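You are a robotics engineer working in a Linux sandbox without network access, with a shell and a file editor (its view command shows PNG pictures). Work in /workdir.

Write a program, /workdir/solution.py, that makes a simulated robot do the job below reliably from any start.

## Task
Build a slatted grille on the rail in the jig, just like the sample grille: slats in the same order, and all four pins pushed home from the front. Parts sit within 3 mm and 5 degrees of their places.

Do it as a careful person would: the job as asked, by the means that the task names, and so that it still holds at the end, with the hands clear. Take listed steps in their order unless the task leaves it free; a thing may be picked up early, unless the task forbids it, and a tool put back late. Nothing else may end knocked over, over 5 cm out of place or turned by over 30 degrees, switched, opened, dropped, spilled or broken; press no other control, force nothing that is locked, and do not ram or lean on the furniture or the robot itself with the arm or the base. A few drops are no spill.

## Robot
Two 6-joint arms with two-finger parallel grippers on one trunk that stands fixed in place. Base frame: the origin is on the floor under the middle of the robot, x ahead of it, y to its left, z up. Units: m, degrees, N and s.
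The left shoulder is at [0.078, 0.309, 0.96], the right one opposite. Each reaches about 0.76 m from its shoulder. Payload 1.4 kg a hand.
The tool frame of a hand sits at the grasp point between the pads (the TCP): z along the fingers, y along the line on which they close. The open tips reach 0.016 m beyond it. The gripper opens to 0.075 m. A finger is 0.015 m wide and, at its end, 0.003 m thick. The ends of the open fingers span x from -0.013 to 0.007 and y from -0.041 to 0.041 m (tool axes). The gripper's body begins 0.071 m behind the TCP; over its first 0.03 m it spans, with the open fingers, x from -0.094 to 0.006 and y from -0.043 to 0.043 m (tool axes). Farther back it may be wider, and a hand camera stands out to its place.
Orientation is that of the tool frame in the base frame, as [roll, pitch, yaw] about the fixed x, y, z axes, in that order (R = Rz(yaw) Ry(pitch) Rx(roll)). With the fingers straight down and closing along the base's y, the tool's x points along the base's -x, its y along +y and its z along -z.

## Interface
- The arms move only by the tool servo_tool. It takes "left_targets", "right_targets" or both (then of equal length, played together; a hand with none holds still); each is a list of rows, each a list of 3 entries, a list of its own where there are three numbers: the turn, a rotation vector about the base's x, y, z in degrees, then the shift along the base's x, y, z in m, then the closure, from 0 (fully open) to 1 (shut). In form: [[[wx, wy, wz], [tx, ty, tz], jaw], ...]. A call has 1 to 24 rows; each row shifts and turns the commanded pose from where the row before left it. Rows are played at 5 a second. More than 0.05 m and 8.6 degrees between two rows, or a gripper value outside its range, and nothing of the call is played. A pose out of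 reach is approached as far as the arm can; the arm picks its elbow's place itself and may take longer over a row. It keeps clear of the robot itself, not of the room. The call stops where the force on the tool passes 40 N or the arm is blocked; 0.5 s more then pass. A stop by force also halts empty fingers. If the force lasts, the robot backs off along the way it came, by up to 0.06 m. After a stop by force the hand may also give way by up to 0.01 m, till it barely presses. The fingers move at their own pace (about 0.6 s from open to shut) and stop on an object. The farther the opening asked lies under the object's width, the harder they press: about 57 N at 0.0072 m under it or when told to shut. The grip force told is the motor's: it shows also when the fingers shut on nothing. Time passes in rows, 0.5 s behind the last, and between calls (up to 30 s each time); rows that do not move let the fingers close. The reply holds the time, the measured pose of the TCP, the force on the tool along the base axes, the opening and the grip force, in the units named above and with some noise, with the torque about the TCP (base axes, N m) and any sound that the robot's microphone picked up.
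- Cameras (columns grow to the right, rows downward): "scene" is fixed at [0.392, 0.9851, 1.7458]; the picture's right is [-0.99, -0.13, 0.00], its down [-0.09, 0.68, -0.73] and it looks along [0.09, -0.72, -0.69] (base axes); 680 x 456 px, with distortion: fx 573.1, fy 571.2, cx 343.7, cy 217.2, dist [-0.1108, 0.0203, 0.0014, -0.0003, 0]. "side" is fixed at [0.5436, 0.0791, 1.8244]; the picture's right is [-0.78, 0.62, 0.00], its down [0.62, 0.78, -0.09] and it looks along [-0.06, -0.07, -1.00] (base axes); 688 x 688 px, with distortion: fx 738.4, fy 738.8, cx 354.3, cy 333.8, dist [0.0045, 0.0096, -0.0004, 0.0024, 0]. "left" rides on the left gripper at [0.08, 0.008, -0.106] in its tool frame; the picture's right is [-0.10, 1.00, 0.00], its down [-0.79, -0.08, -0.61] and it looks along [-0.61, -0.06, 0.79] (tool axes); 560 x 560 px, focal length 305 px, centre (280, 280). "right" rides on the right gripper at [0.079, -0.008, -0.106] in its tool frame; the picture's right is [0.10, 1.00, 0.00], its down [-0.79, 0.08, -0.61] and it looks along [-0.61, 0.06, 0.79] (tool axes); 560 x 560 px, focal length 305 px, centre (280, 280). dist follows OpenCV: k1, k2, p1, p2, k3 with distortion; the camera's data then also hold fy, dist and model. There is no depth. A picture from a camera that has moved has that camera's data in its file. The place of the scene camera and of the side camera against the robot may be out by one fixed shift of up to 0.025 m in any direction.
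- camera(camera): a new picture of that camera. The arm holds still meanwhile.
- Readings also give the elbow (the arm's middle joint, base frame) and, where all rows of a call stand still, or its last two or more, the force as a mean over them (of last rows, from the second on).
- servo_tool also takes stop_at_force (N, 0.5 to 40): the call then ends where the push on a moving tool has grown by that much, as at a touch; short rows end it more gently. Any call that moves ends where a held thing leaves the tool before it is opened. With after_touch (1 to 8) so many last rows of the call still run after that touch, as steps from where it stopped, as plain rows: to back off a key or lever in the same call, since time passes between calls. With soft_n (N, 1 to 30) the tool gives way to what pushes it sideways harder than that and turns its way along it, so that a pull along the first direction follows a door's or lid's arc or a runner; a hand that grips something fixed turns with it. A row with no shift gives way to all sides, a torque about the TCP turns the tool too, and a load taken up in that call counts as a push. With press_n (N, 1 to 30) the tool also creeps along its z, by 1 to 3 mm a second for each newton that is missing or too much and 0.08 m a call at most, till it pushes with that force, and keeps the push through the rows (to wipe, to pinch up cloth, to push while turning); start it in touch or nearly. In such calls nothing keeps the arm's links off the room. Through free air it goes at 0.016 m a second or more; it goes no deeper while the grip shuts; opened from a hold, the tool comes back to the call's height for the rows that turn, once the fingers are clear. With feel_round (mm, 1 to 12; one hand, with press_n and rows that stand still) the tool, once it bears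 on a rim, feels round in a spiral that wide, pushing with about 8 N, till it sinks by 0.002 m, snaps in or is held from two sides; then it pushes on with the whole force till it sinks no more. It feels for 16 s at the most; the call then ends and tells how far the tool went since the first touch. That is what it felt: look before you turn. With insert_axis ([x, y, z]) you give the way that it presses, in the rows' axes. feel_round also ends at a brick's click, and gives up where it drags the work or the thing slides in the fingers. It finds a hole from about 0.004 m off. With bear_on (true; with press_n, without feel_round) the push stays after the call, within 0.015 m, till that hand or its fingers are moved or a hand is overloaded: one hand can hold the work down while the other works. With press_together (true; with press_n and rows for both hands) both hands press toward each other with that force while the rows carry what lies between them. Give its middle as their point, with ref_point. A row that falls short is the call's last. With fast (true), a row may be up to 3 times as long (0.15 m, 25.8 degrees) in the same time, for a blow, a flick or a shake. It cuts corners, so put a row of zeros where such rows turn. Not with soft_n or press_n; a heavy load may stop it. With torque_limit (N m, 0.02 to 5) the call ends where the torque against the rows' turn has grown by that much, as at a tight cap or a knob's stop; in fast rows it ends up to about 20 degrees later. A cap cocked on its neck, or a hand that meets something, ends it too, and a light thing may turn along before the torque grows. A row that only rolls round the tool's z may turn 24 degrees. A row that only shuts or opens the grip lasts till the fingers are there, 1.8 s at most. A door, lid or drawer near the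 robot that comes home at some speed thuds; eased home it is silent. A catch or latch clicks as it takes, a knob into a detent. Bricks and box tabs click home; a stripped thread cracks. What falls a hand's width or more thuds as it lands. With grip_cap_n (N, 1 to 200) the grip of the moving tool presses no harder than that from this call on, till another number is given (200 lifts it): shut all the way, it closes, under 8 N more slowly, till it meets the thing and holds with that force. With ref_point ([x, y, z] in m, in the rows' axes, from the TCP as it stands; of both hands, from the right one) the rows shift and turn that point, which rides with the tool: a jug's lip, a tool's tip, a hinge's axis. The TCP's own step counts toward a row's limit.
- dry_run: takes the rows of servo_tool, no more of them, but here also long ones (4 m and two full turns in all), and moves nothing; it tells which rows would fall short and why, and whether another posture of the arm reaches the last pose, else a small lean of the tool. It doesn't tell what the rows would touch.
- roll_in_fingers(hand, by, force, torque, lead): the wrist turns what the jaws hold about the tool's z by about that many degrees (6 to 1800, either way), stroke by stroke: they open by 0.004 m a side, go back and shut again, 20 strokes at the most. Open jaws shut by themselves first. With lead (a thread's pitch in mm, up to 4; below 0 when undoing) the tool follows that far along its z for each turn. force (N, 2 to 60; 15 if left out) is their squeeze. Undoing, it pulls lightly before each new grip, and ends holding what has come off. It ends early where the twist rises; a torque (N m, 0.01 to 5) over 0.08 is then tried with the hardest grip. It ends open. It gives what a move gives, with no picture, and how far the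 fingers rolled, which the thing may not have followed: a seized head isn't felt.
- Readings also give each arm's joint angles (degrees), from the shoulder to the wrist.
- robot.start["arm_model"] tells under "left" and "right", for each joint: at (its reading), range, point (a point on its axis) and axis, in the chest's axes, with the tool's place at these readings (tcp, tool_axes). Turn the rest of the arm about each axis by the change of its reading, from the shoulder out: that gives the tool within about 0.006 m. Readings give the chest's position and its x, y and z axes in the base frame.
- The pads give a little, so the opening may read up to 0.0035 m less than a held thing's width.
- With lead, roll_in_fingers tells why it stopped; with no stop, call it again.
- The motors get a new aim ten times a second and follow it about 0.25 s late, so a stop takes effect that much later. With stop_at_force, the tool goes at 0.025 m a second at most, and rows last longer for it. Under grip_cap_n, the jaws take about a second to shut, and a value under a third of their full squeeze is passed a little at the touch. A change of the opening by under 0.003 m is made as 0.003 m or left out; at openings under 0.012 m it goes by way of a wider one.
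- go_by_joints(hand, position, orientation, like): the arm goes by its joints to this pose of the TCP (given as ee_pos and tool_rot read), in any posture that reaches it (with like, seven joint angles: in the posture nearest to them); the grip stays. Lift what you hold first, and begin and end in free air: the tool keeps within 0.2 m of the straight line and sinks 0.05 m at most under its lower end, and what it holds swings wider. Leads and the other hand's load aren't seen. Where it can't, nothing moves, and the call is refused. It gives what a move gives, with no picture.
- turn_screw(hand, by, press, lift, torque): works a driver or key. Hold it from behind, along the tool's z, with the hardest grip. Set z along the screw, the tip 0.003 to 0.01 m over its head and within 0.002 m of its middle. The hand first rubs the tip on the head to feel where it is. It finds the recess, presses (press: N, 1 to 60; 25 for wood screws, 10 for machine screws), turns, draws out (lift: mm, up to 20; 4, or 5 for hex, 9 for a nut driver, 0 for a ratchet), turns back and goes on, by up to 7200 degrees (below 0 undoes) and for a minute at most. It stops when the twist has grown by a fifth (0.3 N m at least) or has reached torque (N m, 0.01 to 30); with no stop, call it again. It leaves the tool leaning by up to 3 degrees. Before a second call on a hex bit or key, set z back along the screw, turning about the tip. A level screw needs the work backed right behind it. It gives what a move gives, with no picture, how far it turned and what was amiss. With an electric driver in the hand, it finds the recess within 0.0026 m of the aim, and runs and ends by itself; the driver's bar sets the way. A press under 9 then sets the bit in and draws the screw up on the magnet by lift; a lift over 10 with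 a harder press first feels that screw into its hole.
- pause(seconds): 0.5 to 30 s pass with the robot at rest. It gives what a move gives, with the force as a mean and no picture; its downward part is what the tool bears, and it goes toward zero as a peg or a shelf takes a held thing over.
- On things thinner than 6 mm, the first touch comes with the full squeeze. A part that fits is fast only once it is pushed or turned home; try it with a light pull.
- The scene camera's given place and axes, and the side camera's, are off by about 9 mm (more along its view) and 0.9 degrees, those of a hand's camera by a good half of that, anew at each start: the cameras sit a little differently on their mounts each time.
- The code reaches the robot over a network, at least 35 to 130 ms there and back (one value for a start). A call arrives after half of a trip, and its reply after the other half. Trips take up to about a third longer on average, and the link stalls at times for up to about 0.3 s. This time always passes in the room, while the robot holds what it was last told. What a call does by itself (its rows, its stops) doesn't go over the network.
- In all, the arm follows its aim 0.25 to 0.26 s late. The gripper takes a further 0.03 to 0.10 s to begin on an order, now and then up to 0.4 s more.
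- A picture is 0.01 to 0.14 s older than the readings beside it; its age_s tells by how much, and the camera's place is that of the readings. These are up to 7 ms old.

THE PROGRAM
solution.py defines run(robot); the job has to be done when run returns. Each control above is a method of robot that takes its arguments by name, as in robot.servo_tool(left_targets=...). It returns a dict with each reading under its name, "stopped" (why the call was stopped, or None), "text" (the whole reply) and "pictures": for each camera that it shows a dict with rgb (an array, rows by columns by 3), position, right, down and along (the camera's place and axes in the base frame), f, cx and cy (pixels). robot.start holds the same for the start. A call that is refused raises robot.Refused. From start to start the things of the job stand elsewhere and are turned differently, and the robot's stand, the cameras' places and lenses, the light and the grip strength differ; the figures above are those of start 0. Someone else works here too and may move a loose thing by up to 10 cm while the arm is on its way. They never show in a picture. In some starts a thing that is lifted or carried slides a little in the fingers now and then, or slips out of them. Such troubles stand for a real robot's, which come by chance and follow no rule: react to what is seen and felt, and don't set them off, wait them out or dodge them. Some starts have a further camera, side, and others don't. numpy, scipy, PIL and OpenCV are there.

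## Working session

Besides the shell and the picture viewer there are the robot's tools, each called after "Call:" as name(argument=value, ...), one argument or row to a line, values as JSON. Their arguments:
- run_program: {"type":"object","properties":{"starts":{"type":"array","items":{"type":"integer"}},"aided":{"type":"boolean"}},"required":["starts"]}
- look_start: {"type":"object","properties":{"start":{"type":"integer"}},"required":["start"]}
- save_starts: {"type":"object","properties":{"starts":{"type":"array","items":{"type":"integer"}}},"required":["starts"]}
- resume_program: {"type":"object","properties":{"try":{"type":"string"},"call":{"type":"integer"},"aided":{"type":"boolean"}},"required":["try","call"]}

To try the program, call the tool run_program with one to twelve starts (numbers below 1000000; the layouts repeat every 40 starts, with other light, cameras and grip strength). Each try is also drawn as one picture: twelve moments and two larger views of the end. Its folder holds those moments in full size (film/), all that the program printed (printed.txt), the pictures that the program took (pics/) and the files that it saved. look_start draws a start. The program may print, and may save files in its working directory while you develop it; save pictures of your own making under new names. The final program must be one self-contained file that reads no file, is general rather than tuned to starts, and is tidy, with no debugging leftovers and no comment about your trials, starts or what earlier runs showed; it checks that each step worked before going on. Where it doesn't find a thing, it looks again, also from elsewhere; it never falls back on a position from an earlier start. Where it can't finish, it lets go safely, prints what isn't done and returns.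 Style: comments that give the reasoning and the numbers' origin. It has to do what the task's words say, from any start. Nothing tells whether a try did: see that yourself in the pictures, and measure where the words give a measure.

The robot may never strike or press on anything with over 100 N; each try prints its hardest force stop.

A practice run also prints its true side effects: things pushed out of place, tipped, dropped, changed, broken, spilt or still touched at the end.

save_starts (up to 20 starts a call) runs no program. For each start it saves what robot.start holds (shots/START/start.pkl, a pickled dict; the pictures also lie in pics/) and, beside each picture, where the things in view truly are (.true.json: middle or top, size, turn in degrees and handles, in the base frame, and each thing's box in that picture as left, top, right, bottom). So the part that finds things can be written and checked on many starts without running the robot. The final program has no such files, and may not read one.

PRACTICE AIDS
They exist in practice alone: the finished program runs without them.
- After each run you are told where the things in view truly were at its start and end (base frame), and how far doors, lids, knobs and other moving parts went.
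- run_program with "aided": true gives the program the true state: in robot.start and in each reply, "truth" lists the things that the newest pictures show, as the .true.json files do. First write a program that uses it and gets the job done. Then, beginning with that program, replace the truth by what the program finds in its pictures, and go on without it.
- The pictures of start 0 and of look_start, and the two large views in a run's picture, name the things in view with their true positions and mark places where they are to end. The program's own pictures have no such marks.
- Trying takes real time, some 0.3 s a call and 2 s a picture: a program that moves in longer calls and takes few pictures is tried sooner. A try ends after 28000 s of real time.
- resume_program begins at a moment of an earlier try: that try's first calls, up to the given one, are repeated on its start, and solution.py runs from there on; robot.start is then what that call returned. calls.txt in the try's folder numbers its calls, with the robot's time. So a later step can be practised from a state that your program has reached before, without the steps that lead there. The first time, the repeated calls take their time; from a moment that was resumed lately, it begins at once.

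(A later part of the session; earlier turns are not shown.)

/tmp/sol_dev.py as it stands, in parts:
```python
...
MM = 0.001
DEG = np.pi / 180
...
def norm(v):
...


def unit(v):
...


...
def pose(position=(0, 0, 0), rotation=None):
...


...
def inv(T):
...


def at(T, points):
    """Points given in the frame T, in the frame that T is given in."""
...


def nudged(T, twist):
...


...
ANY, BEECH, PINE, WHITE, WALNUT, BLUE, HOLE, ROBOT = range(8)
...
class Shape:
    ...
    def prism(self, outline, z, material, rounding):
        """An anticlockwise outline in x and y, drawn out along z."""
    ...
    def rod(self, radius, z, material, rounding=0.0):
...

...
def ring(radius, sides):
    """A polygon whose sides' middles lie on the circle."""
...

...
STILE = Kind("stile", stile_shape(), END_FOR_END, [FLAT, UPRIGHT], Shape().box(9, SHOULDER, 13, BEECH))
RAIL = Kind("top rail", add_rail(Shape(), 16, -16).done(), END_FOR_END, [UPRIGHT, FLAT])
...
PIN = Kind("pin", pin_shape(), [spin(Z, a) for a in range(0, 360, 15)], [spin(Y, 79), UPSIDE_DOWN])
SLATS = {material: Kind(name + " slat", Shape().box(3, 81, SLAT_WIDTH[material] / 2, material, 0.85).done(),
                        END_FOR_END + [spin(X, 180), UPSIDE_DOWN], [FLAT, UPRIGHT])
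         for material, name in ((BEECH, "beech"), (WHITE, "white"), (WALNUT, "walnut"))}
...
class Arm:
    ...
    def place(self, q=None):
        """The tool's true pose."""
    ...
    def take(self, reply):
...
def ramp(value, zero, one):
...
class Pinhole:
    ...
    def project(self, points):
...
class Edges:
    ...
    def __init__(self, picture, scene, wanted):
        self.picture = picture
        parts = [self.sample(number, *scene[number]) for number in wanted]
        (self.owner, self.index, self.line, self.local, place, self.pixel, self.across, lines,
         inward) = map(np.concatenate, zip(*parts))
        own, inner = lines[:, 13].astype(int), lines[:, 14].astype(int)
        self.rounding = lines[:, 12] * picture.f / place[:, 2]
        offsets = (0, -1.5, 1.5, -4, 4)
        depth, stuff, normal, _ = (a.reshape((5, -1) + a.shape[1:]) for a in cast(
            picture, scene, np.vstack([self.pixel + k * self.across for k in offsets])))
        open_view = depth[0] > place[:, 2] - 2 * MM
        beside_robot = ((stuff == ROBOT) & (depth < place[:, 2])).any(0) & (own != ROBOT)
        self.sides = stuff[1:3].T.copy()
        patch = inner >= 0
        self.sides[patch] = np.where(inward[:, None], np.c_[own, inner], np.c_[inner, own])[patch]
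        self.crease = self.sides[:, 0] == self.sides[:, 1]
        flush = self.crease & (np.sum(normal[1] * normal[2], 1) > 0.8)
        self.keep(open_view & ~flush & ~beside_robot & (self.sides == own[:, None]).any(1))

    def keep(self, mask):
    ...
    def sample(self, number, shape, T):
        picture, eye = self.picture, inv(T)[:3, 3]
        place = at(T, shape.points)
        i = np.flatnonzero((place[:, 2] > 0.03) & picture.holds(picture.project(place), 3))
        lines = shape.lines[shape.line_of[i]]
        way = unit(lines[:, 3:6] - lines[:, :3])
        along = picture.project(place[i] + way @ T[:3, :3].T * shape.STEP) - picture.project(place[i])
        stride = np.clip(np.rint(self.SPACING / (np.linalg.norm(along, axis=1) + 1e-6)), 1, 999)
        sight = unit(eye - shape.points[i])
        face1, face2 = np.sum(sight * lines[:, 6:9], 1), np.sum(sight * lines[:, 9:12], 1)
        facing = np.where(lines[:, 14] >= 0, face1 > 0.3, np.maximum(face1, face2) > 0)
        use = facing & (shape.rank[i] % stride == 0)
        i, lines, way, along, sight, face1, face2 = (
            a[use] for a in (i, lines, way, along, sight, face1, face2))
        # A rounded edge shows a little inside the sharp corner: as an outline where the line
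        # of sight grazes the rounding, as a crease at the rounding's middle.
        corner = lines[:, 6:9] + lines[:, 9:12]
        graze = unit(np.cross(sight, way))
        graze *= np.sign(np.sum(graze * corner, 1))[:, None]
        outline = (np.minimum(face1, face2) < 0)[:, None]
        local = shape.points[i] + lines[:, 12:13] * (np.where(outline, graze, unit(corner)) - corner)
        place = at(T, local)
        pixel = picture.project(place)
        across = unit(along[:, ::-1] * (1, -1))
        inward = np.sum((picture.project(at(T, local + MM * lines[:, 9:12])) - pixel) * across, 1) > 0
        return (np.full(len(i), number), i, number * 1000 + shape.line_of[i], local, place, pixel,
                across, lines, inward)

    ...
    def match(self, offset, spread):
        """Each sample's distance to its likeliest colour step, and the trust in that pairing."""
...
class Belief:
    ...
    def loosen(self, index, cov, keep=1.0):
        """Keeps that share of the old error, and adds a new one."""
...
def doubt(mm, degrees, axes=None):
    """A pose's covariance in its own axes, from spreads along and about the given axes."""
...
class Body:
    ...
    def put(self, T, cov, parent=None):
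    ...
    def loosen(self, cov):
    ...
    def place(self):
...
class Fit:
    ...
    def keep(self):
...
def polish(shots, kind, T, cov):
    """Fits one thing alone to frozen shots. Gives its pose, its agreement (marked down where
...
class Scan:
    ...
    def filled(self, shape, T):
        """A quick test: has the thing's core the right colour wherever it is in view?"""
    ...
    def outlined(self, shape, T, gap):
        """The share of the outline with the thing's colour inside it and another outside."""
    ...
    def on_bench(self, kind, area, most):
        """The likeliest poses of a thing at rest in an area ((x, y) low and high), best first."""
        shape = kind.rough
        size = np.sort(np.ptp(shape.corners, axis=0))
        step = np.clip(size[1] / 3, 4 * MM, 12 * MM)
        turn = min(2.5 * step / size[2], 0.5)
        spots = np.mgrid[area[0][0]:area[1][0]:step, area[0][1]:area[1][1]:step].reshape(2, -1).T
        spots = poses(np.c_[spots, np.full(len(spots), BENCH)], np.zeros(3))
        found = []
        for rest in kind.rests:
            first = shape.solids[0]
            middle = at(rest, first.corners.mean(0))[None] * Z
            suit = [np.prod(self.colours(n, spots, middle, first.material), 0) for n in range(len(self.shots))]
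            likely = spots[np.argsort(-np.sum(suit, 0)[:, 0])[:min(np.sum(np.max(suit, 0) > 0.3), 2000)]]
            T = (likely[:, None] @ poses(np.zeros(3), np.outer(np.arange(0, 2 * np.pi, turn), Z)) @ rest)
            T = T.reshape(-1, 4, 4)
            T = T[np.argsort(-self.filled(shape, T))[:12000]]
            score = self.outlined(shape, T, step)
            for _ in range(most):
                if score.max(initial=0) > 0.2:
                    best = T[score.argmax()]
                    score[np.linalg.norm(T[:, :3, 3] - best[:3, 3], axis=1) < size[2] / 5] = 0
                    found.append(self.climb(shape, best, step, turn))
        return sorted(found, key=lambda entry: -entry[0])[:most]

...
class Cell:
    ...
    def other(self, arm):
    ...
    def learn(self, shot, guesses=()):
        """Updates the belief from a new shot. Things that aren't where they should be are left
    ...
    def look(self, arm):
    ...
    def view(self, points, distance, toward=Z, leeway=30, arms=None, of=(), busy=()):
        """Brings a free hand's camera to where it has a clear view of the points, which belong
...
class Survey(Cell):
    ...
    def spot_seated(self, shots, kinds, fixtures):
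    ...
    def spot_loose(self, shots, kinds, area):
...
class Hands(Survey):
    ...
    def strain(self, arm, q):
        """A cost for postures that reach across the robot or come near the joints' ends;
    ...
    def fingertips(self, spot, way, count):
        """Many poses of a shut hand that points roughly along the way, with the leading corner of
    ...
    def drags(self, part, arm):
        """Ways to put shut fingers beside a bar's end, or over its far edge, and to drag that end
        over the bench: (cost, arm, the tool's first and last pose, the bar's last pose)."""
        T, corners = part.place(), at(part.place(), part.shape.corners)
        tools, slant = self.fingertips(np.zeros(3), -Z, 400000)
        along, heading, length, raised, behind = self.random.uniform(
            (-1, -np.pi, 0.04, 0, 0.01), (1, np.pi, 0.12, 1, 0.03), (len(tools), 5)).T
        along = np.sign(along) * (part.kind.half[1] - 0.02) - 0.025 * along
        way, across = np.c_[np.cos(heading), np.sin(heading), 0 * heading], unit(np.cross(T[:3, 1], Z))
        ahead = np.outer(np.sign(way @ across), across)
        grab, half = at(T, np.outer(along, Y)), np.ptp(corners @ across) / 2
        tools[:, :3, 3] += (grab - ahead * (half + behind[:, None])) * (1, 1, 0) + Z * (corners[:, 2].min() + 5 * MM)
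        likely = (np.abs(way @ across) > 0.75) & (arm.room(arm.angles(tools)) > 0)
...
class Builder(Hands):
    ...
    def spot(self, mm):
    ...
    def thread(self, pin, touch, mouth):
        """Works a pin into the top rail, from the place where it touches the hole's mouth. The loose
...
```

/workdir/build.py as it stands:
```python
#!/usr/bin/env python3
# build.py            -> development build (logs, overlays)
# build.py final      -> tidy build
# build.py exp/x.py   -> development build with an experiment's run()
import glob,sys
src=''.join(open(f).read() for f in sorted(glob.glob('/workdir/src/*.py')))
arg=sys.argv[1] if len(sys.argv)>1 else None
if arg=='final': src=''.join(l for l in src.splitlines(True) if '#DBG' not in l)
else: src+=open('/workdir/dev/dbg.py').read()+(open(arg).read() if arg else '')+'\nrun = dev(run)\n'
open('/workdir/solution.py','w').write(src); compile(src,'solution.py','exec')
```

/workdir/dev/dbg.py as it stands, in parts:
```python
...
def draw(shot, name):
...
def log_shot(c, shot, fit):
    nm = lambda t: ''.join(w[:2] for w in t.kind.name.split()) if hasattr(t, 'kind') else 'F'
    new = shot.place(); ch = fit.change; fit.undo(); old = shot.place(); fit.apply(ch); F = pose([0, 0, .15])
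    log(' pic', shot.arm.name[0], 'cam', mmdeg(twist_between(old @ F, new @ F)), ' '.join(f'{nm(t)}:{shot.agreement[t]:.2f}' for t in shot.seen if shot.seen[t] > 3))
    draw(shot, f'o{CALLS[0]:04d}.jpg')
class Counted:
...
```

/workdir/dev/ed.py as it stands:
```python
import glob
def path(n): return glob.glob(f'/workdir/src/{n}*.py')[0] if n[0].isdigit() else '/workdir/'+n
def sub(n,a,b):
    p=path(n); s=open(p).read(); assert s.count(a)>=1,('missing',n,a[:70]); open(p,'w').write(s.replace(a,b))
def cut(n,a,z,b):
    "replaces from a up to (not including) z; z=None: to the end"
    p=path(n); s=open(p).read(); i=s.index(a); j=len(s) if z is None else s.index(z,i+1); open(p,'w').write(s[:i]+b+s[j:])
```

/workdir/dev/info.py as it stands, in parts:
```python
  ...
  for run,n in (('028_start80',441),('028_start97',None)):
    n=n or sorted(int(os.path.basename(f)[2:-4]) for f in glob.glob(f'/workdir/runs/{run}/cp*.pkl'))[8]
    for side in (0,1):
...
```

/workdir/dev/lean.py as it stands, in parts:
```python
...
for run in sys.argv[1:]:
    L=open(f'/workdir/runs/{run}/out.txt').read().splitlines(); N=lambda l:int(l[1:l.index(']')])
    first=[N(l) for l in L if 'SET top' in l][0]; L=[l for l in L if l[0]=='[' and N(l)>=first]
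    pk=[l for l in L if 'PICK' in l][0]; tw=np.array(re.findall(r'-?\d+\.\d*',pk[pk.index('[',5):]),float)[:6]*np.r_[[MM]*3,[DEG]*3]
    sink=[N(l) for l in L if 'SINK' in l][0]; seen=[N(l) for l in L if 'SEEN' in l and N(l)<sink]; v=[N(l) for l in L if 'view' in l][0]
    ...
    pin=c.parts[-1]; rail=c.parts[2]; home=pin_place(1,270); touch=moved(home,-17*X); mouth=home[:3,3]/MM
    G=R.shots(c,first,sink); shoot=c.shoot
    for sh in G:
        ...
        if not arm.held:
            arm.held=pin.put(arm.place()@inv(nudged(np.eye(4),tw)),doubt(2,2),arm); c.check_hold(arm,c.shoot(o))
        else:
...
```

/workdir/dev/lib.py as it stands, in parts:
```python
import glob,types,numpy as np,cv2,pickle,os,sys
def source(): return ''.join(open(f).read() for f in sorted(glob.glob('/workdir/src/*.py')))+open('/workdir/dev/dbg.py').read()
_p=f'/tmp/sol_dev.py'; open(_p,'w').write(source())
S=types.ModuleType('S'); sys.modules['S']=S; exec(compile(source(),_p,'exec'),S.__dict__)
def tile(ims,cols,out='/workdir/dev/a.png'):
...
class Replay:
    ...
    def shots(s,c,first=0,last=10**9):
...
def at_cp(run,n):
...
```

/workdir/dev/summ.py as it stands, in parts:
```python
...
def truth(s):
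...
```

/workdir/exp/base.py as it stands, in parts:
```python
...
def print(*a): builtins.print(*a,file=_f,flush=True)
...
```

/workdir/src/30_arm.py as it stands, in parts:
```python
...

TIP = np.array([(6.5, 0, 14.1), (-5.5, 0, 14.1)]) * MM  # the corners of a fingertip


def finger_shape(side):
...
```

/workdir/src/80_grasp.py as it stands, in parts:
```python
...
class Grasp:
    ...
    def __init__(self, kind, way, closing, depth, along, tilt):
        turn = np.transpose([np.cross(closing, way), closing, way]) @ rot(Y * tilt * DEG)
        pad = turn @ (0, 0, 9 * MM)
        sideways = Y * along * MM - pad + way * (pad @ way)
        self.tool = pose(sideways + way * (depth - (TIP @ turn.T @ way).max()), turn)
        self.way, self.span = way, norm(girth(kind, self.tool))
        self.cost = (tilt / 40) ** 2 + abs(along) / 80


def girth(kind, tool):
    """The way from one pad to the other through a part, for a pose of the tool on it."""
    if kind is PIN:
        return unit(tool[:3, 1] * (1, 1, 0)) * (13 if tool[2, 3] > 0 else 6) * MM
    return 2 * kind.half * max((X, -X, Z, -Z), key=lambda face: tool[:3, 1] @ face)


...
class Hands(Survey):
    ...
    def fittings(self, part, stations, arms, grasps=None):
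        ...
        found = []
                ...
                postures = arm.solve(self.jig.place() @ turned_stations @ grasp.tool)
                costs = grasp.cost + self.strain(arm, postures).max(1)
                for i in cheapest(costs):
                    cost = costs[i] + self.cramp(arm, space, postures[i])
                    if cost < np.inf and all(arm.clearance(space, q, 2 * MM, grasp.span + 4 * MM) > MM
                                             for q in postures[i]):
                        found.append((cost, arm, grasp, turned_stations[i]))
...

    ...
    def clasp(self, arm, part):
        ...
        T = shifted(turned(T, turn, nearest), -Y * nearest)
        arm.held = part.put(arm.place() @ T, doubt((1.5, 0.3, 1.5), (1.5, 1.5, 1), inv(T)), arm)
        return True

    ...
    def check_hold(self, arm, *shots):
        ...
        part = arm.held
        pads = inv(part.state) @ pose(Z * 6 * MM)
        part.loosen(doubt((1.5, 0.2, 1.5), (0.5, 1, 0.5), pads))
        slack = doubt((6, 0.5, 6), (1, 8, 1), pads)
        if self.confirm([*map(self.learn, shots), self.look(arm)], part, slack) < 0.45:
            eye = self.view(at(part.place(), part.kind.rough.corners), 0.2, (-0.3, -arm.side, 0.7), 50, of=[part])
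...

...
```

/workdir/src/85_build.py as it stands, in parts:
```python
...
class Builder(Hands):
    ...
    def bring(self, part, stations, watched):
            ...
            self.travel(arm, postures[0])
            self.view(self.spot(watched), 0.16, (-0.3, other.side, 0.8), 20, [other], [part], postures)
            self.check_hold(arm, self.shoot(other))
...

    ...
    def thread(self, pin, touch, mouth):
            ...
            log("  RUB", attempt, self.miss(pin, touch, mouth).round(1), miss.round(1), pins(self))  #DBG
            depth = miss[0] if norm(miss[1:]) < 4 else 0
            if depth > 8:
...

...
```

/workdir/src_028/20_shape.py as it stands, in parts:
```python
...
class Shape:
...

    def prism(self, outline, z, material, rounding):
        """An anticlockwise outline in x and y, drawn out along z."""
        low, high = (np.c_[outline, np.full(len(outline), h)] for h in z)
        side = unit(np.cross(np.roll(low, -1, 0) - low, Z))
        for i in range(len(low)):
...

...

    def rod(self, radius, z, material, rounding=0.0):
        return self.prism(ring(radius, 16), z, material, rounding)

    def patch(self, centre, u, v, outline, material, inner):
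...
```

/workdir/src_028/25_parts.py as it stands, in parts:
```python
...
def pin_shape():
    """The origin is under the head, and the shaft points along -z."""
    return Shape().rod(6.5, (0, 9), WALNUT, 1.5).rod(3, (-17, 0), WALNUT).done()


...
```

```bash
cd /workdir && grep -E "^\[(711|712|713|716|717|718)\]  mv" runs/028_start62/out.txt | cut -c1-120; grep -E "^\[(716|717|718|721|722|723)\]  mv" runs/028_start97/out.txt | cut -c1-120; grep -E "^\[(686|687|688|691|692)\]  mv" runs/028_start68/out.txt | cut -c1-120; cat > /tmp/c.py <<'EOF'
from lib import *
R=Replay('028_start68'); ims=[]
for n in (683,690,694):
    im=cv2.imread(f'/workdir/runs/028_start68/o{n:04d}.jpg')[520:760,440:680]; ims.append(cv2.resize((255*(im/255.)**.6).astype(np.uint8),(480,480),interpolation=cv2.INTER_CUBIC))
for n in (682,689,693):
    ims.append(cv2.resize(cv2.imread(f'/workdir/runs/028_start68/o{n:04d}.jpg'),(480,480),interpolation=cv2.INTER_AREA))
tile(ims,3)
EOF
./py /tmp/c.py
```

```text
[711]  mv l 11 t=1468 err [-0.7  1.5  0. ] J [ 17  14  36 -86 -10  -3] F [-3.2, 1.2, 4.2] w 11.4 50.6  
[712]  mv l 14 t=1471 err [-0.3  0.7 -0.6] J [  1  14  10 -33  19  31] F [-0.5, -0.1, -1.1] w 11.4 50.2  
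[713]  mv l 3 t=1472 err [ 0.5  0.1 -0.2] J [  7  21  -5 -33  -8  31] F [-0.1, -0.3, -0.8] w 11.4 49.5  
[716]  mv l 2 t=1476 err [-3.1 -1.3  0.3] J [-32 -64  70  -6 -16   7] F [-3.4, 0.3, 0.2] w 11.4 49.8  
[717]  mv l 9 t=1478 err [-2.6 -0.3 -0.1] J [-25 -10  63 -87  13  17] F [-4.1, 0.8, 0.9] w 11.4 49.9  
[718]  mv l 4 t=1480 err [ 0.7 -0.5 -0.2] J [ 12  37   1 -71 -41  15] F [1.0, -0.4, -1.9] w 11.4 49.7  
[716]  mv l 9 t=1521 err [-0.5 -0.7 -2.1] J [-13  17   6  27   4 -29] F [-0.3, 0.2, -0.5] w 11.6 56.3  
[717]  mv l 14 t=1524 err [-0.4 -1.  -1.3] J [-12  12   6   7  -6 -19] F [-0.1, -0.1, -0.7] w 11.6 56.0  
[718]  mv l 3 t=1526 err [ 0.2 -0.6 -0.8] J [ -2  15  -4   5  -7 -19] F [0.1, 0.2, 0.4] w 11.6 56.4  
[721]  mv l 2 t=1528 err [-3.3 -0.7 -0.8] J [-36 -74  64  85  -5 -77] F [-3.9, 1.2, 0.7] w 11.6 56.2  
[722]  mv l 9 t=1531 err [-2.  -0.9 -1. ] J [-31  -1  35 -22  15 -41] F [-5.6, 1.1, 2.6] w 11.6 56.1  
[723]  mv l 4 t=1532 err [ 0.7 -1.2 -1. ] J [  4  48  -4 -58 -37 -26] F [0.1, -0.2, 1.1] w 11.6 56.3  
[686]  mv l 9 t=1486 err [-0.9  0.4 -3. ] J [   6   41   61 -124  -32    8] F [0.3, 0.2, 0.7] w 11.5 56.2  
[687]  mv l 14 t=1489 err [-3.1 -0.8 -3.5] J [-27  -7  86 -35   9 -45] F [-0.7, 1.0, 0.3] w 11.5 56.2  
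[688]  mv l 3 t=1490 err [-1.1 -0.4 -2.9] J [ -4  14  48 -35 -26 -45] F [-0.4, -0.7, 0.0] w 11.5 56.2  
[691]  mv l 18 t=1497 err [-1.4 -1.6 -3.4] J [-23  17  40 -10  -4 -40] F [-0.1, -0.1, 2.3] w 11.5 56.0  
[692]  mv l 3 t=1498 err [-0.8 -1.  -3.2] J [-10  19  32  -1 -17 -49] F [1.3, 0.4, -0.9] w 11.5 55.8  
```

View /workdir/dev/a.png

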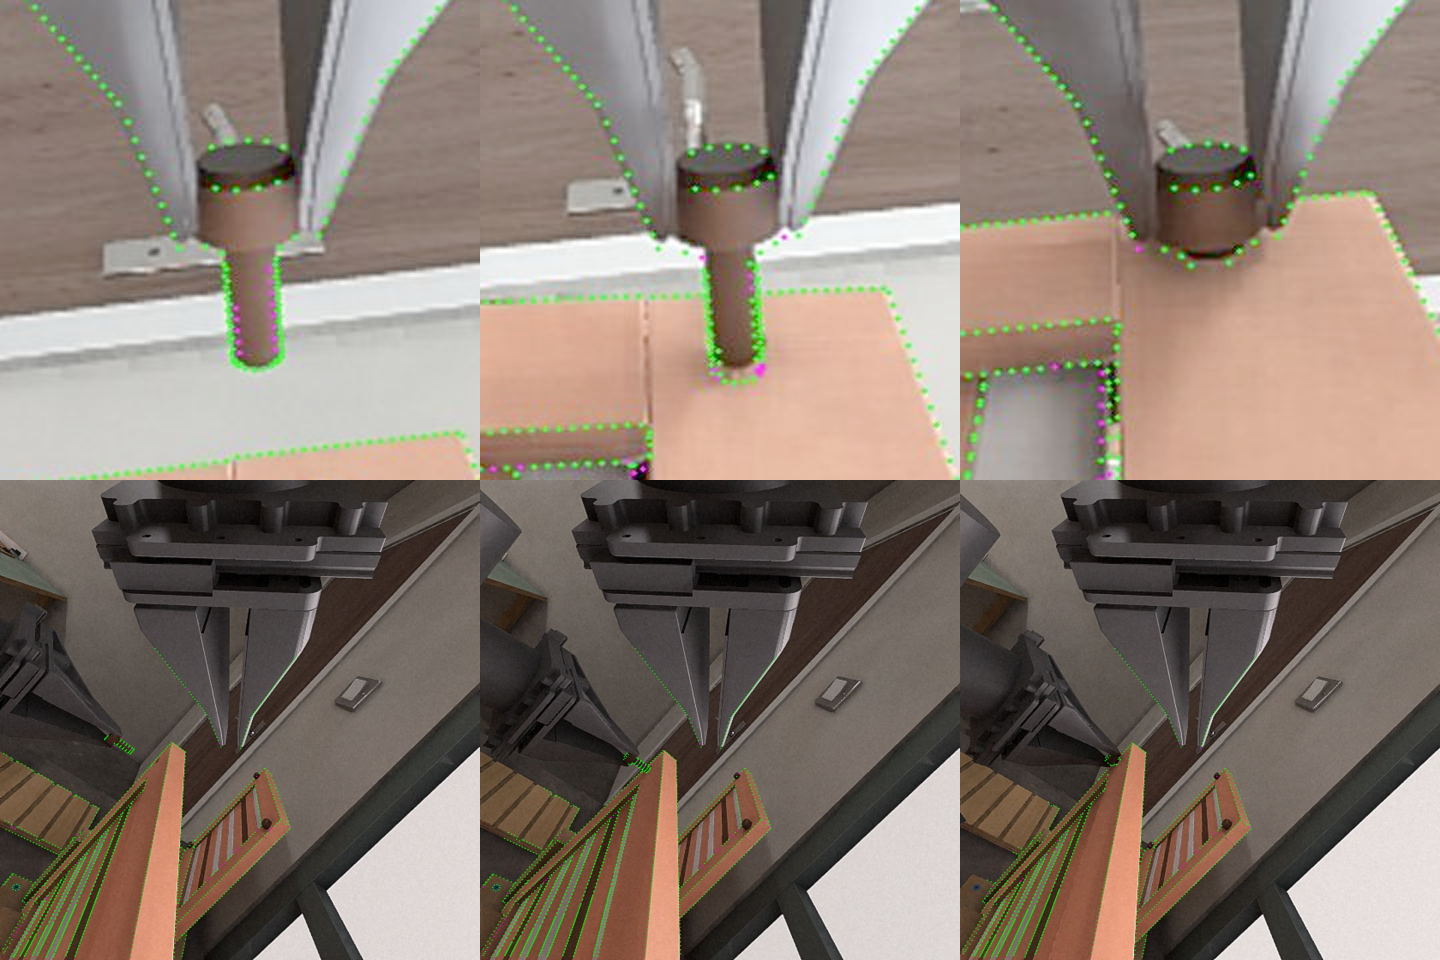

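```bash
cd /workdir && cat > dev/size.py <<'EOF'
"depth bias of parts just picked, from their apparent size alone"
from lib import *
from S import *
import re
kinds={k.name:k for k in [PIN,STILE,RAIL,*SLATS.values()]}; D={}
for run in sys.argv[1:]:
    L=[l for l in open(f'/workdir/runs/{run}/out.txt').read().splitlines() if l[0]=='[']; N=lambda l:int(l[1:l.index(']')])
    cp=max(int(os.path.basename(f)[2:-4]) for f in glob.glob(f'/workdir/runs/{run}/cp*.pkl')); c=at_cp(run,cp); R=Replay(run); c.robot=R; c.take=lambda r:[a.take(r) for a in c.arms]
    for p in c.parts: p.known=False
    for i,l in enumerate(L):
        m=re.match(r'\[\d+\] PICK (.*) (left|right) \S+ \[([^\]]*)\]',l)
        if not m: continue
        pics=[N(x) for x in L[i:i+25] if ' pic ' in x]
        if len(pics)<2 or any('TROUBLE' in x and N(x)<=pics[1] for x in L[i:i+25]): continue
        k=kinds[m[1]]; tw=np.array(re.findall(r'-?\d+\.\d*',m[3]),float)*np.r_[[MM]*3,[DEG]*3]
        sh=list(R.shots(c,pics[1]-2,pics[1]))[-1]; c.learn(sh); T=sh.arm.place()@inv(nudged(np.eye(4),tw))
        T2,a,_=polish([sh],k,T,doubt((3,1,3),(2,2,2),nudged(np.eye(4),tw)))
        if a>.8: D.setdefault(k.name,[]).append((at(inv(sh.arm.place())@T2@inv(T)@sh.arm.place(),[0,0,.012])-[0,0,.012])/MM)
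for k,d in D.items():
    d=np.array(d); r=d@[-.56,0,.83]; print(k,len(d),'ray',r.mean().round(1),r.std().round(1),'across',(d@[.83,0,.56]).mean().round(1),(d@[.83,0,.56]).std().round(1))
EOF
./py dev/size.py 028_start97 028_start45 028_start68 028_start62; cat > /tmp/e.py <<'EOF'
from ed import *
sub('40','''         inward) = map(''','''         inward, outline) = map(''')
sub('40',"depth, stuff, normal, _ = (","depth, stuff, normal, owner = (")
sub('40','''        self.keep(open_view & ~flush & ~beside_robot & (self.sides == own[:, None]).any(1))
''','''        # An edge just inside the outline would be paired with that, and the thing would seem bigger.
        merged = ~outline & ~patch & ((owner != self.owner) & (depth > place[:, 2] + 5 * MM))[1:3].any(0)
        self.keep(open_view & ~flush & ~merged & ~beside_robot & (self.sides == own[:, None]).any(1))
''')
sub('40',"                across, lines, inward)","                across, lines, inward, outline[:, 0])")
sub('40','''        use = facing & (shape.rank[i] % stride == 0)
''','''        smooth = (np.sum(lines[:, 6:9] * lines[:, 9:12], 1) > 0.8) & (face1 * face2 > 0)
        use = facing & ~smooth & (shape.rank[i] % stride == 0)
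''')
EOF
./py /tmp/e.py; ./py dev/size.py 028_start97 028_start45 028_start68 028_start62;  ./py dev/lean.py 028_start62 028_start97 028_start45 028_start68 | grep jig
```

```text
stile 8 ray 0.8 0.9 across 0.1 0.6
white slat 16 ray -0.1 0.1 across -0.2 0.3
beech slat 20 ray -0.1 0.2 across -0.7 1.0
walnut slat 6 ray -0.1 0.2 across -0.3 0.5
top rail 3 ray 0.8 0.7 across -0.5 2.5
pin 11 ray 1.6 1.3 across -1.1 1.6
stile 8 ray 0.8 0.8 across 0.1 0.6
white slat 16 ray 0.0 0.2 across -0.2 0.3
beech slat 20 ray -0.1 0.2 across -0.7 0.9
walnut slat 6 ray -0.1 0.2 across -0.3 0.5
top rail 3 ray 0.8 0.7 across -0.5 2.5
pin 10 ray 1.7 1.2 across -1.1 1.6
028_start62 714 jig [13.7 -2.6 -0.3] rail [-0.2 -2.5 -1.5]
028_start97 719 jig [13.2 -5.1  0.8] rail [ 0.2 -5.7  0.1]
028_start45 739 jig [ 9.7 -3.1  3.1] rail [ 0.3 -2.   2.6]
028_start68 689 jig [11.4 -6.7  0.3] rail [-1.3 -7.4 -0.7]
028_start68 693 jig [13.6 -1.7 -0.5] rail [14.1 -2.3 -0.6]
```

```bash
cd /workdir && sed -e 's/^    G=R.shots/    learn=c.learn\n    def lr(s,*a):\n        r=learn(s,*a)\n        if arm.held: print(S.CALLS[0],s.arm.name[0],"cam",(at(inv(c.jig.place()),s.place()[:3,3])\/MM-mouth).round(),"tcp",(at(inv(c.jig.place())@arm.place(),[0,0,.012])\/MM-mouth).round(1),"hold",(pin.state[:3,3]\/MM).round(1),pin.state[:3,2].round(2),"miss",c.miss(pin,touch,mouth).round(1),"rail",c.miss(rail,rail.home,mouth).round(1))\n        return r\n    c.learn=lr\n    G=R.shots/' dev/lean.py > /tmp/l2.py; ./py /tmp/l2.py 028_start68 028_start97 | grep cam | grep -v pic; cat > /tmp/c.py <<'EOF'
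from lib import *
ims=[]
for r,n,u in ((68,690,(560,660)),(68,689,(380,670)),(97,720,(560,660))):
    im=cv2.imread(f'/tmp/rp/028_start{r}/o{n:04d}.jpg')[u[1]-80:u[1]+80,u[0]-80:u[0]+80]; ims.append(cv2.resize((255*(im/255.)**.6).astype(np.uint8),(400,400),interpolation=cv2.INTER_CUBIC))
tile(ims,3)
EOF
./py /tmp/c.py
```

```text
682 r cam [ -51. -246.  111.] tcp [-47.2   1.8  -6.3] hold [ 3.5  0.2 15.8] [-0.5  -0.01 -0.86] miss [-25.2   0.3  -7.2] rail [-0.5  0.1  0.1]
683 l cam [-112. -123.  -12.] tcp [-46.9   0.4  -6.6] hold [ 3.1 -0.2 15.1] [-0.47  0.01 -0.88] miss [-25.8  -0.5  -6.8] rail [-0.7  0.7  0. ]
689 r cam [ -51. -246.  111.] tcp [-9.7 -0.4  0.7] hold [ 4.5 -0.1 15.4] [-0.48  0.   -0.88] miss [12.5 -2.8  0.6] rail [12.8  0.3  0.7]
690 l cam [ -76. -125.   -5.] tcp [-9.8 -2.5  0.2] hold [ 5.1 -0.1 14. ] [-0.51  0.   -0.86] miss [11.4 -6.7  0.3] rail [12.8  0.7  0.9]
693 r cam [ -51. -246.  111.] tcp [-7.5  1.6  0.7] hold [ 5.1 -0.1 14.4] [-0.52  0.   -0.85] miss [14.2 -1.   0.6] rail [-0.3  0.  -0.1]
694 l cam [ -65. -127.   -6.] tcp [-7.6  0.2 -0.4] hold [ 4.2 -0.1 14.2] [-0.52  0.   -0.86] miss [13.6 -1.7 -0.5] rail [-0.6  0.6  0.1]
713 r cam [-148. -179.  111.] tcp [-46.1   0.7  -1.5] hold [ 3.6  0.1 18.6] [-0.32 -0.02 -0.95] miss [-21.7  -0.9  -2.3] rail [0.4 0.1 0.1]
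714 l cam [-138. -121.   -4.] tcp [-44.4  -0.9  -1. ] hold [ 1.6 -0.3 18.4] [-0.31 -0.01 -0.95] miss [-20.9  -0.5  -1.2] rail [0.2 0.3 0.1]
719 r cam [-149. -178.  111.] tcp [-11.1  -0.8   0.6] hold [ 3.8 -0.2 17.9] [-0.31 -0.01 -0.95] miss [12.7 -2.8  0.6] rail [13.1  0.4  0.8]
720 l cam [-104. -122.   -3.] tcp [-9.9 -2.5  0.8] hold [ 4.  -0.3 17.1] [-0.32 -0.02 -0.95] miss [13.2 -5.1  0.8] rail [13.1  0.6  0.8]
```

View /workdir/dev/a.png

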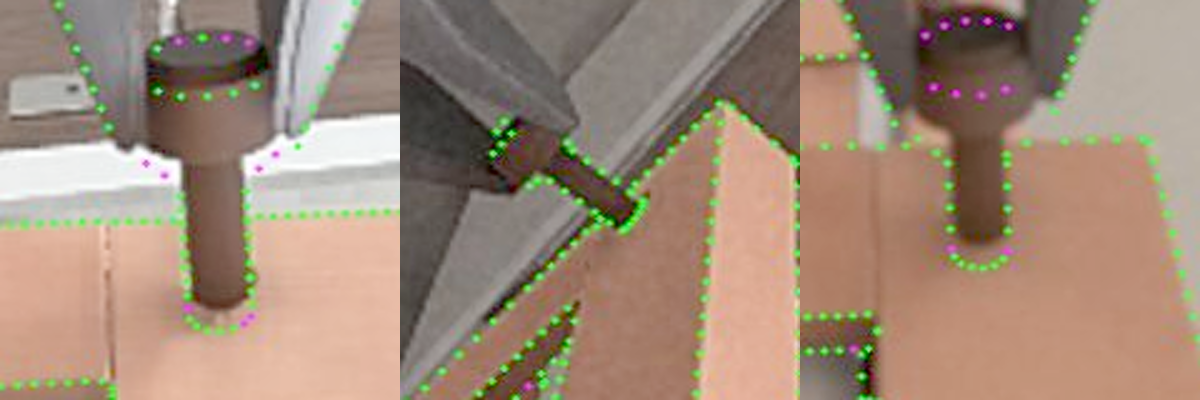

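```bash
cd /workdir; cat > /tmp/c.py <<'EOF'
from lib import *
from S import *
import summ
print([t for t in summ.truth(0) if t['name'].endswith('pin')][:1])
ims=[]
import re
for run in ('028_start68','028_start45','028_start97'):
    L=[l for l in open(f'/workdir/runs/{run}/out.txt').read().splitlines() if l[0]=='[']; N=lambda l:int(l[1:l.index(']')])
    cp=[N(l) for l in L if 'SET top' in l][0]; c=at_cp(run,cp); R=Replay(run); c.robot=R; c.take=lambda r:[a.take(r) for a in c.arms]
    i,l=[(i,l) for i,l in enumerate(L) if 'PICK pin' in l][0]; tw=np.array(re.findall(r'-?\d+\.\d*',l[l.index('[',5):]),float)[:6]*np.r_[[MM]*3,[DEG]*3]
    pics=[N(x) for x in L[i:i+40] if ' pic l' in x]
    sh=list(R.shots(c,pics[2]-5,pics[2]))[-1]; c.learn(sh); T=sh.arm.place()@inv(nudged(np.eye(4),tw))
    T,a,_=polish([sh],PIN,T,doubt((1.5,1,1.5),(2,2,2),nudged(np.eye(4),tw)))
    # resample on the plane through the pin's axis that faces the camera, 20 px/mm
    eye=at(inv(T),sh.place()[:3,3]); u=unit(np.cross(Z,eye)); print(run,a,np.degrees(np.arcsin(eye[2]/norm(eye))),sh.arm.width)
    g=np.stack(np.meshgrid(np.arange(-10,10,.05),np.arange(14,-20,-.05)),-1)*MM
    px=sh.project(at(inv(sh.place())@T,g[...,:1]*u+g[...,1:]*Z)).astype(np.float32)
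    im=cv2.remap(np.ascontiguousarray(sh.raw[:,:,::-1]),px,None,cv2.INTER_CUBIC); im=(255*(im/255.)**.55).astype(np.uint8)
    for z in range(-18,14,2):
        for x in range(-8,9,2): cv2.circle(im,(200+20*x,280-20*z),2 if x and z else 3,(0,255,0) if x%6==0 else (255,128,0),-1)
    ims.append(im)
tile(ims,3)
EOF
./py /tmp/c.py
```

```text
[{'name': 'walnut pin', 'centre': [0.67, 0.358, 0.757], 'size': [0.013, 0.013, 0.026], 'yaw': -90.0, 'tilt': 0, 'foot_top_z': [0.744, 0.77], 'box': [255, 352, 262, 361]}]
028_start68 0.9369905134112804 30.127186465237337 0.0115
028_start45 0.927718324226859 31.081994346546995 0.0114
028_start97 0.9334545995184235 39.427433588163076 0.0116
```

View /workdir/dev/a.png

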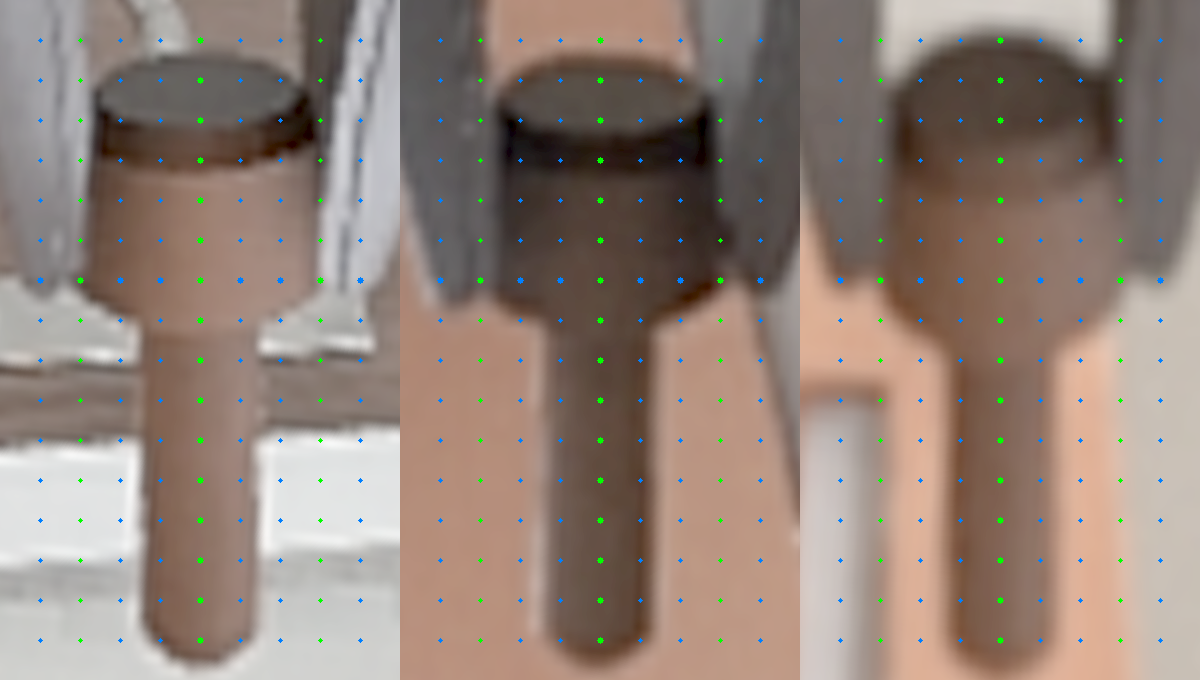

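```bash
cd /workdir && cat > /tmp/e.py <<'EOF'
from ed import *
sub('20','''    def prism(self, outline, z, material, rounding):
        """An anticlockwise outline in x and y, drawn out along z."""
        low, high = (np.c_[outline, np.full(len(outline), h)] for h in z)
''','''    def prism(self, outline, z, material, rounding=0.0, scales=(1, 1)):
        """An anticlockwise outline in x and y, drawn out along z."""
        low, high = (np.c_[np.multiply(outline, scale), np.full(len(outline), h)] for h, scale in zip(z, scales))
''')
sub('20','''    def rod(self, radius, z, material, rounding=0.0):
        return self.prism(ring(radius, 16), z, material, rounding)
''','''    def rod(self, radii, z, material):
        return self.prism(ring(1, 16), z, material, scales=radii)
''')
sub('25',"rod(6.5, (0, 9), WALNUT, 1.5).rod(3, (-17, 0), WALNUT)","rod((6.2, 5.2), (0, 9), WALNUT).rod((2.8, 2.8), (-17, 0), WALNUT)")
sub('80',"(13 if tool[2, 3] > 0 else 6)","(12.4 if tool[2, 3] > 0 else 5.6)")
sub('80','''        arm.held = part.put(arm.place() @ T, doubt((1.5, 0.3, 1.5), (1.5, 1.5, 1), inv(T)), arm)
''','''        turns = (3, 8, 1) if part.kind is PIN else (1.5, 1.5, 1)  # a round head pivots easily
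        arm.held = part.put(arm.place() @ T, doubt((1.5, 0.3, 1.5), turns, inv(T) @ pose(PAD)), arm)
''')
sub('30',"  # the corners of a fingertip\n","  # the corners of a fingertip\nPAD = 9 * MM * Z                                        # the middle of what it grips with\n")
sub('80',"pad = turn @ (0, 0, 9 * MM)","pad = turn @ PAD")
sub('80',"pose(Z * 6 * MM)","pose(PAD)")
sub('80',"part.loosen(doubt((1.5, 0.2, 1.5), (0.5, 1, 0.5), pads))","part.loosen(doubt((1, 0.2, 1), (0.5, 3 if part.kind is PIN else 1, 0.5), pads))")
sub('80',"[*map(self.learn, shots), self.look(arm)]","[self.look(arm), *map(self.learn, shots)]")
sub('80','''                costs = grasp.cost + self.strain(arm, postures).max(1)
''','''                costs = grasp.cost + self.strain(arm, postures).max(1)
                if part.kind is PIN:  # to fix its tip, the two cameras must see it from different sides
                    lenses = turned_stations[:, 0, :3, :3] @ unit((grasp.tool @ arm.mount)[:3, 3])
                    costs += 3 * ramp(-arm.side * lenses[:, 1], 0, 1)
''')
sub('85',"self.view(self.spot(watched), 0.16, (-0.3, other.side, 0.8), 20, [other], [part], postures)",
 "toward = (-1 if part.kind is PIN else -0.3, other.side, 0.8)\n            self.view(self.spot(watched), 0.16, toward, 20, [other], [part], postures)")
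sub('dev/lean.py',"doubt(2,2),arm)","doubt((1.5,.5,1.5),(3,8,1),nudged(np.eye(4),tw)@pose(PAD)),arm)")
EOF
./py /tmp/e.py; sed -e 's/^    G=R.shots/    learn=c.learn\n    def lr(s,*a):\n        r=learn(s,*a)\n        if arm.held: print(S.CALLS[0],s.arm.name[0],"cam",round(s.agreement[pin],2),"hold",(pin.state[:3,3]\/MM).round(1),pin.state[:3,2].round(2),"miss",c.miss(pin,touch,mouth).round(1),"rail",c.miss(rail,rail.home,mouth).round(1))\n        return r\n    c.learn=lr\n    G=R.shots/' dev/lean.py > /tmp/l2.py; ./py /tmp/l2.py 028_start68 028_start97 028_start62 028_start45 | grep cam | grep -v pic
```

```text
683 l cam 0.95 hold [ 3.2 -0.2 15.3] [-0.43  0.02 -0.9 ] miss [-25.7   0.   -6.3] rail [-0.7  0.7  0.3]
683 r cam 1.0 hold [ 3.2 -0.3 15.4] [-0.43  0.02 -0.9 ] miss [-25.5   0.1  -6.5] rail [-0.7  0.6  0.3]
690 l cam 0.89 hold [ 3.3 -0.3 15. ] [-0.43  0.02 -0.9 ] miss [11.1 -3.3  0.6] rail [12.2  0.3  0.5]
690 r cam 0.99 hold [ 2.9 -0.4 16.1] [-0.45  0.02 -0.89] miss [12.  -2.5  0.6] rail [12.7  0.8  0.7]
694 l cam 0.98 hold [ 1.9 -0.4 16.6] [-0.4   0.02 -0.92] miss [13.7  3.2  0.2] rail [-1.  -0.   0.4]
694 r cam 0.96 hold [ 1.7 -0.5 17.1] [-0.41  0.02 -0.91] miss [14.3  3.5  0.2] rail [-0.7  0.3  0.3]
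714 l cam 0.97 hold [ 2.  -0.3 16.8] [-0.27  0.01 -0.96] miss [-22.5  -1.   -0.7] rail [0.  0.3 0.3]
714 r cam 1.0 hold [ 2.7 -0.3 16. ] [-0.27 -0.   -0.96] miss [-23.  -2.  -1.] rail [0.2 0.3 0.2]
720 l cam 0.89 hold [ 2.8 -0.3 15.8] [-0.27 -0.   -0.96] miss [11.5 -3.4  1.1] rail [12.4  0.   0.8]
720 r cam 0.98 hold [ 2.8 -0.3 15.9] [-0.28 -0.   -0.96] miss [11.7 -3.6  1.2] rail [13.   0.6  0.9]
710 l cam 0.95 hold [ 5.   0.1 16.5] [-0.42  0.03 -0.91] miss [-24.3  -2.1  -2.3] rail [-0.7  0.5  0.5]
710 r cam 0.89 hold [ 4.9 -0.  17.3] [-0.43  0.01 -0.9 ] miss [-23.6  -1.9  -2.6] rail [-0.5  0.   0.3]
715 l cam 0.88 hold [ 5.1 -0.1 16.6] [-0.42  0.01 -0.91] miss [12.9 -2.6 -0.1] rail [13.5 -0.3  1.1]
715 r cam 0.8 hold [ 4.9 -0.2 17.4] [-0.44  0.01 -0.9 ] miss [13.7 -2.3 -0.1] rail [13.9 -0.1  1.1]
734 l cam 1.0 hold [ 0.2  0.  17.9] [-0.51 -0.01 -0.86] miss [-26.7  -1.4   6. ] rail [-0.8 -0.9  0.3]
734 r cam 0.99 hold [ 0.4  0.1 17.8] [-0.54 -0.02 -0.84] miss [-26.7  -0.4   6.1] rail [-0.4 -1.2  0.1]
740 l cam 0.95 hold [ 0.2 -0.1 18.2] [-0.55 -0.02 -0.83] miss [ 9.7 -3.3  3.2] rail [ 9.8 -1.6  1. ]
740 r cam 0.95 hold [ 0.5 -0.1 17.8] [-0.55 -0.01 -0.83] miss [ 9.5 -2.7  3. ] rail [10.  -1.6  0.7]
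```

```bash
cd /workdir && sed -i 's/depth = miss\[0\] if norm(miss\[1:\]) < 4 else 0/depth = miss[0] if norm(miss[1:]) < 6 else 0/' src/85_build.py && export OMP_NUM_THREADS=1 OPENBLAS_NUM_THREADS=1 && (./py dev/dry.py 28 2 13 > /tmp/d1.txt 2>&1 & ./py dev/dry.py 0 7 17 > /tmp/d2.txt 2>&1; wait); cat /tmp/d1.txt /tmp/d2.txt | cut -c1-500
```

```text
28 [0.595 0.07 ] ok 18 77 s 1505 pass 16 drag 1 []
2 [ 0.445 -0.03 ] ok 18 118 s 1382 pass 12 drag 0 []
13 [0.595 0.07 ] ok 18 70 s 1488 pass 16 drag 0 []
0 [0.595 0.02 ] ok 18 80 s 1433 pass 14 drag 0 []
7 [ 0.445 -0.03 ] ok 18 126 s 1385 pass 12 drag 0 []
17 [0.495 0.02 ] ok 18 94 s 1425 pass 13 drag 1 []
```

```bash
cd /workdir && cat > /tmp/e.py <<'EOF'
from ed import *
sub('dev/dbg.py',"    draw(shot, f'o{CALLS[0]:04d}.jpg')","    draw(shot, f'o{CALLS[0]:04d}.jpg'); __import__('gc').collect()")
sub('55','''            T = T[np.argsort(-self.filled(shape, T))[:12000]]
            score = self.outlined(shape, T, step)
''','''            T = T[np.argsort(-np.hstack([self.filled(shape, batch) for batch in np.array_split(T, 8)]))[:12000]]
            score = np.hstack([self.outlined(shape, batch, step) for batch in np.array_split(T, 8)])
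''')
sub('80',"self.fingertips(np.zeros(3), -Z, 400000)","self.fingertips(np.zeros(3), -Z, 250000)")
EOF
./py /tmp/e.py; ./build.py; cat > /tmp/c.py <<'EOF'
from lib import *
from S import *
run='028_start45'; c=at_cp(run,sorted(int(os.path.basename(f)[2:-4]) for f in glob.glob(f'/workdir/runs/{run}/cp*.pkl'))[0]); n=S.CALLS[0]
R=Replay(run); c.robot=R; c.take=lambda r:[a.take(r) for a in c.arms]
for p in c.parts: p.known=False
sh=[c.learn(s) for s in R.shots(c,n-4,n)]
c.spot_seated(sh,list({p.kind for p in c.parts}),c.fixtures); c.spot_loose(sh,[RAIL,STILE,PIN,SLATS[WHITE]],[(.4,-.4),(.9,.1)]); c.spot_loose(sh,[RAIL],[(2.4,-.4),(2.9,.1)])
print([p.kind.name for p in c.parts if p.known], __import__('resource').getrusage(0).ru_maxrss//1000)
EOF
./py /tmp/c.py; free -m; df -h /workdir | tail -1; du -sh runs
```

```text
['top rail', 'beech slat', 'beech slat', 'beech slat', 'beech slat', 'beech slat', 'white slat', 'pin', 'pin', 'pin', 'pin'] 199
               total        used        free      shared  buff/cache   available
Mem:            3984         377        3478          13         364        3606
Swap:              0           0           0
/dev/vda        252G  4.0G   78G   5% /
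2.2G	runs
```

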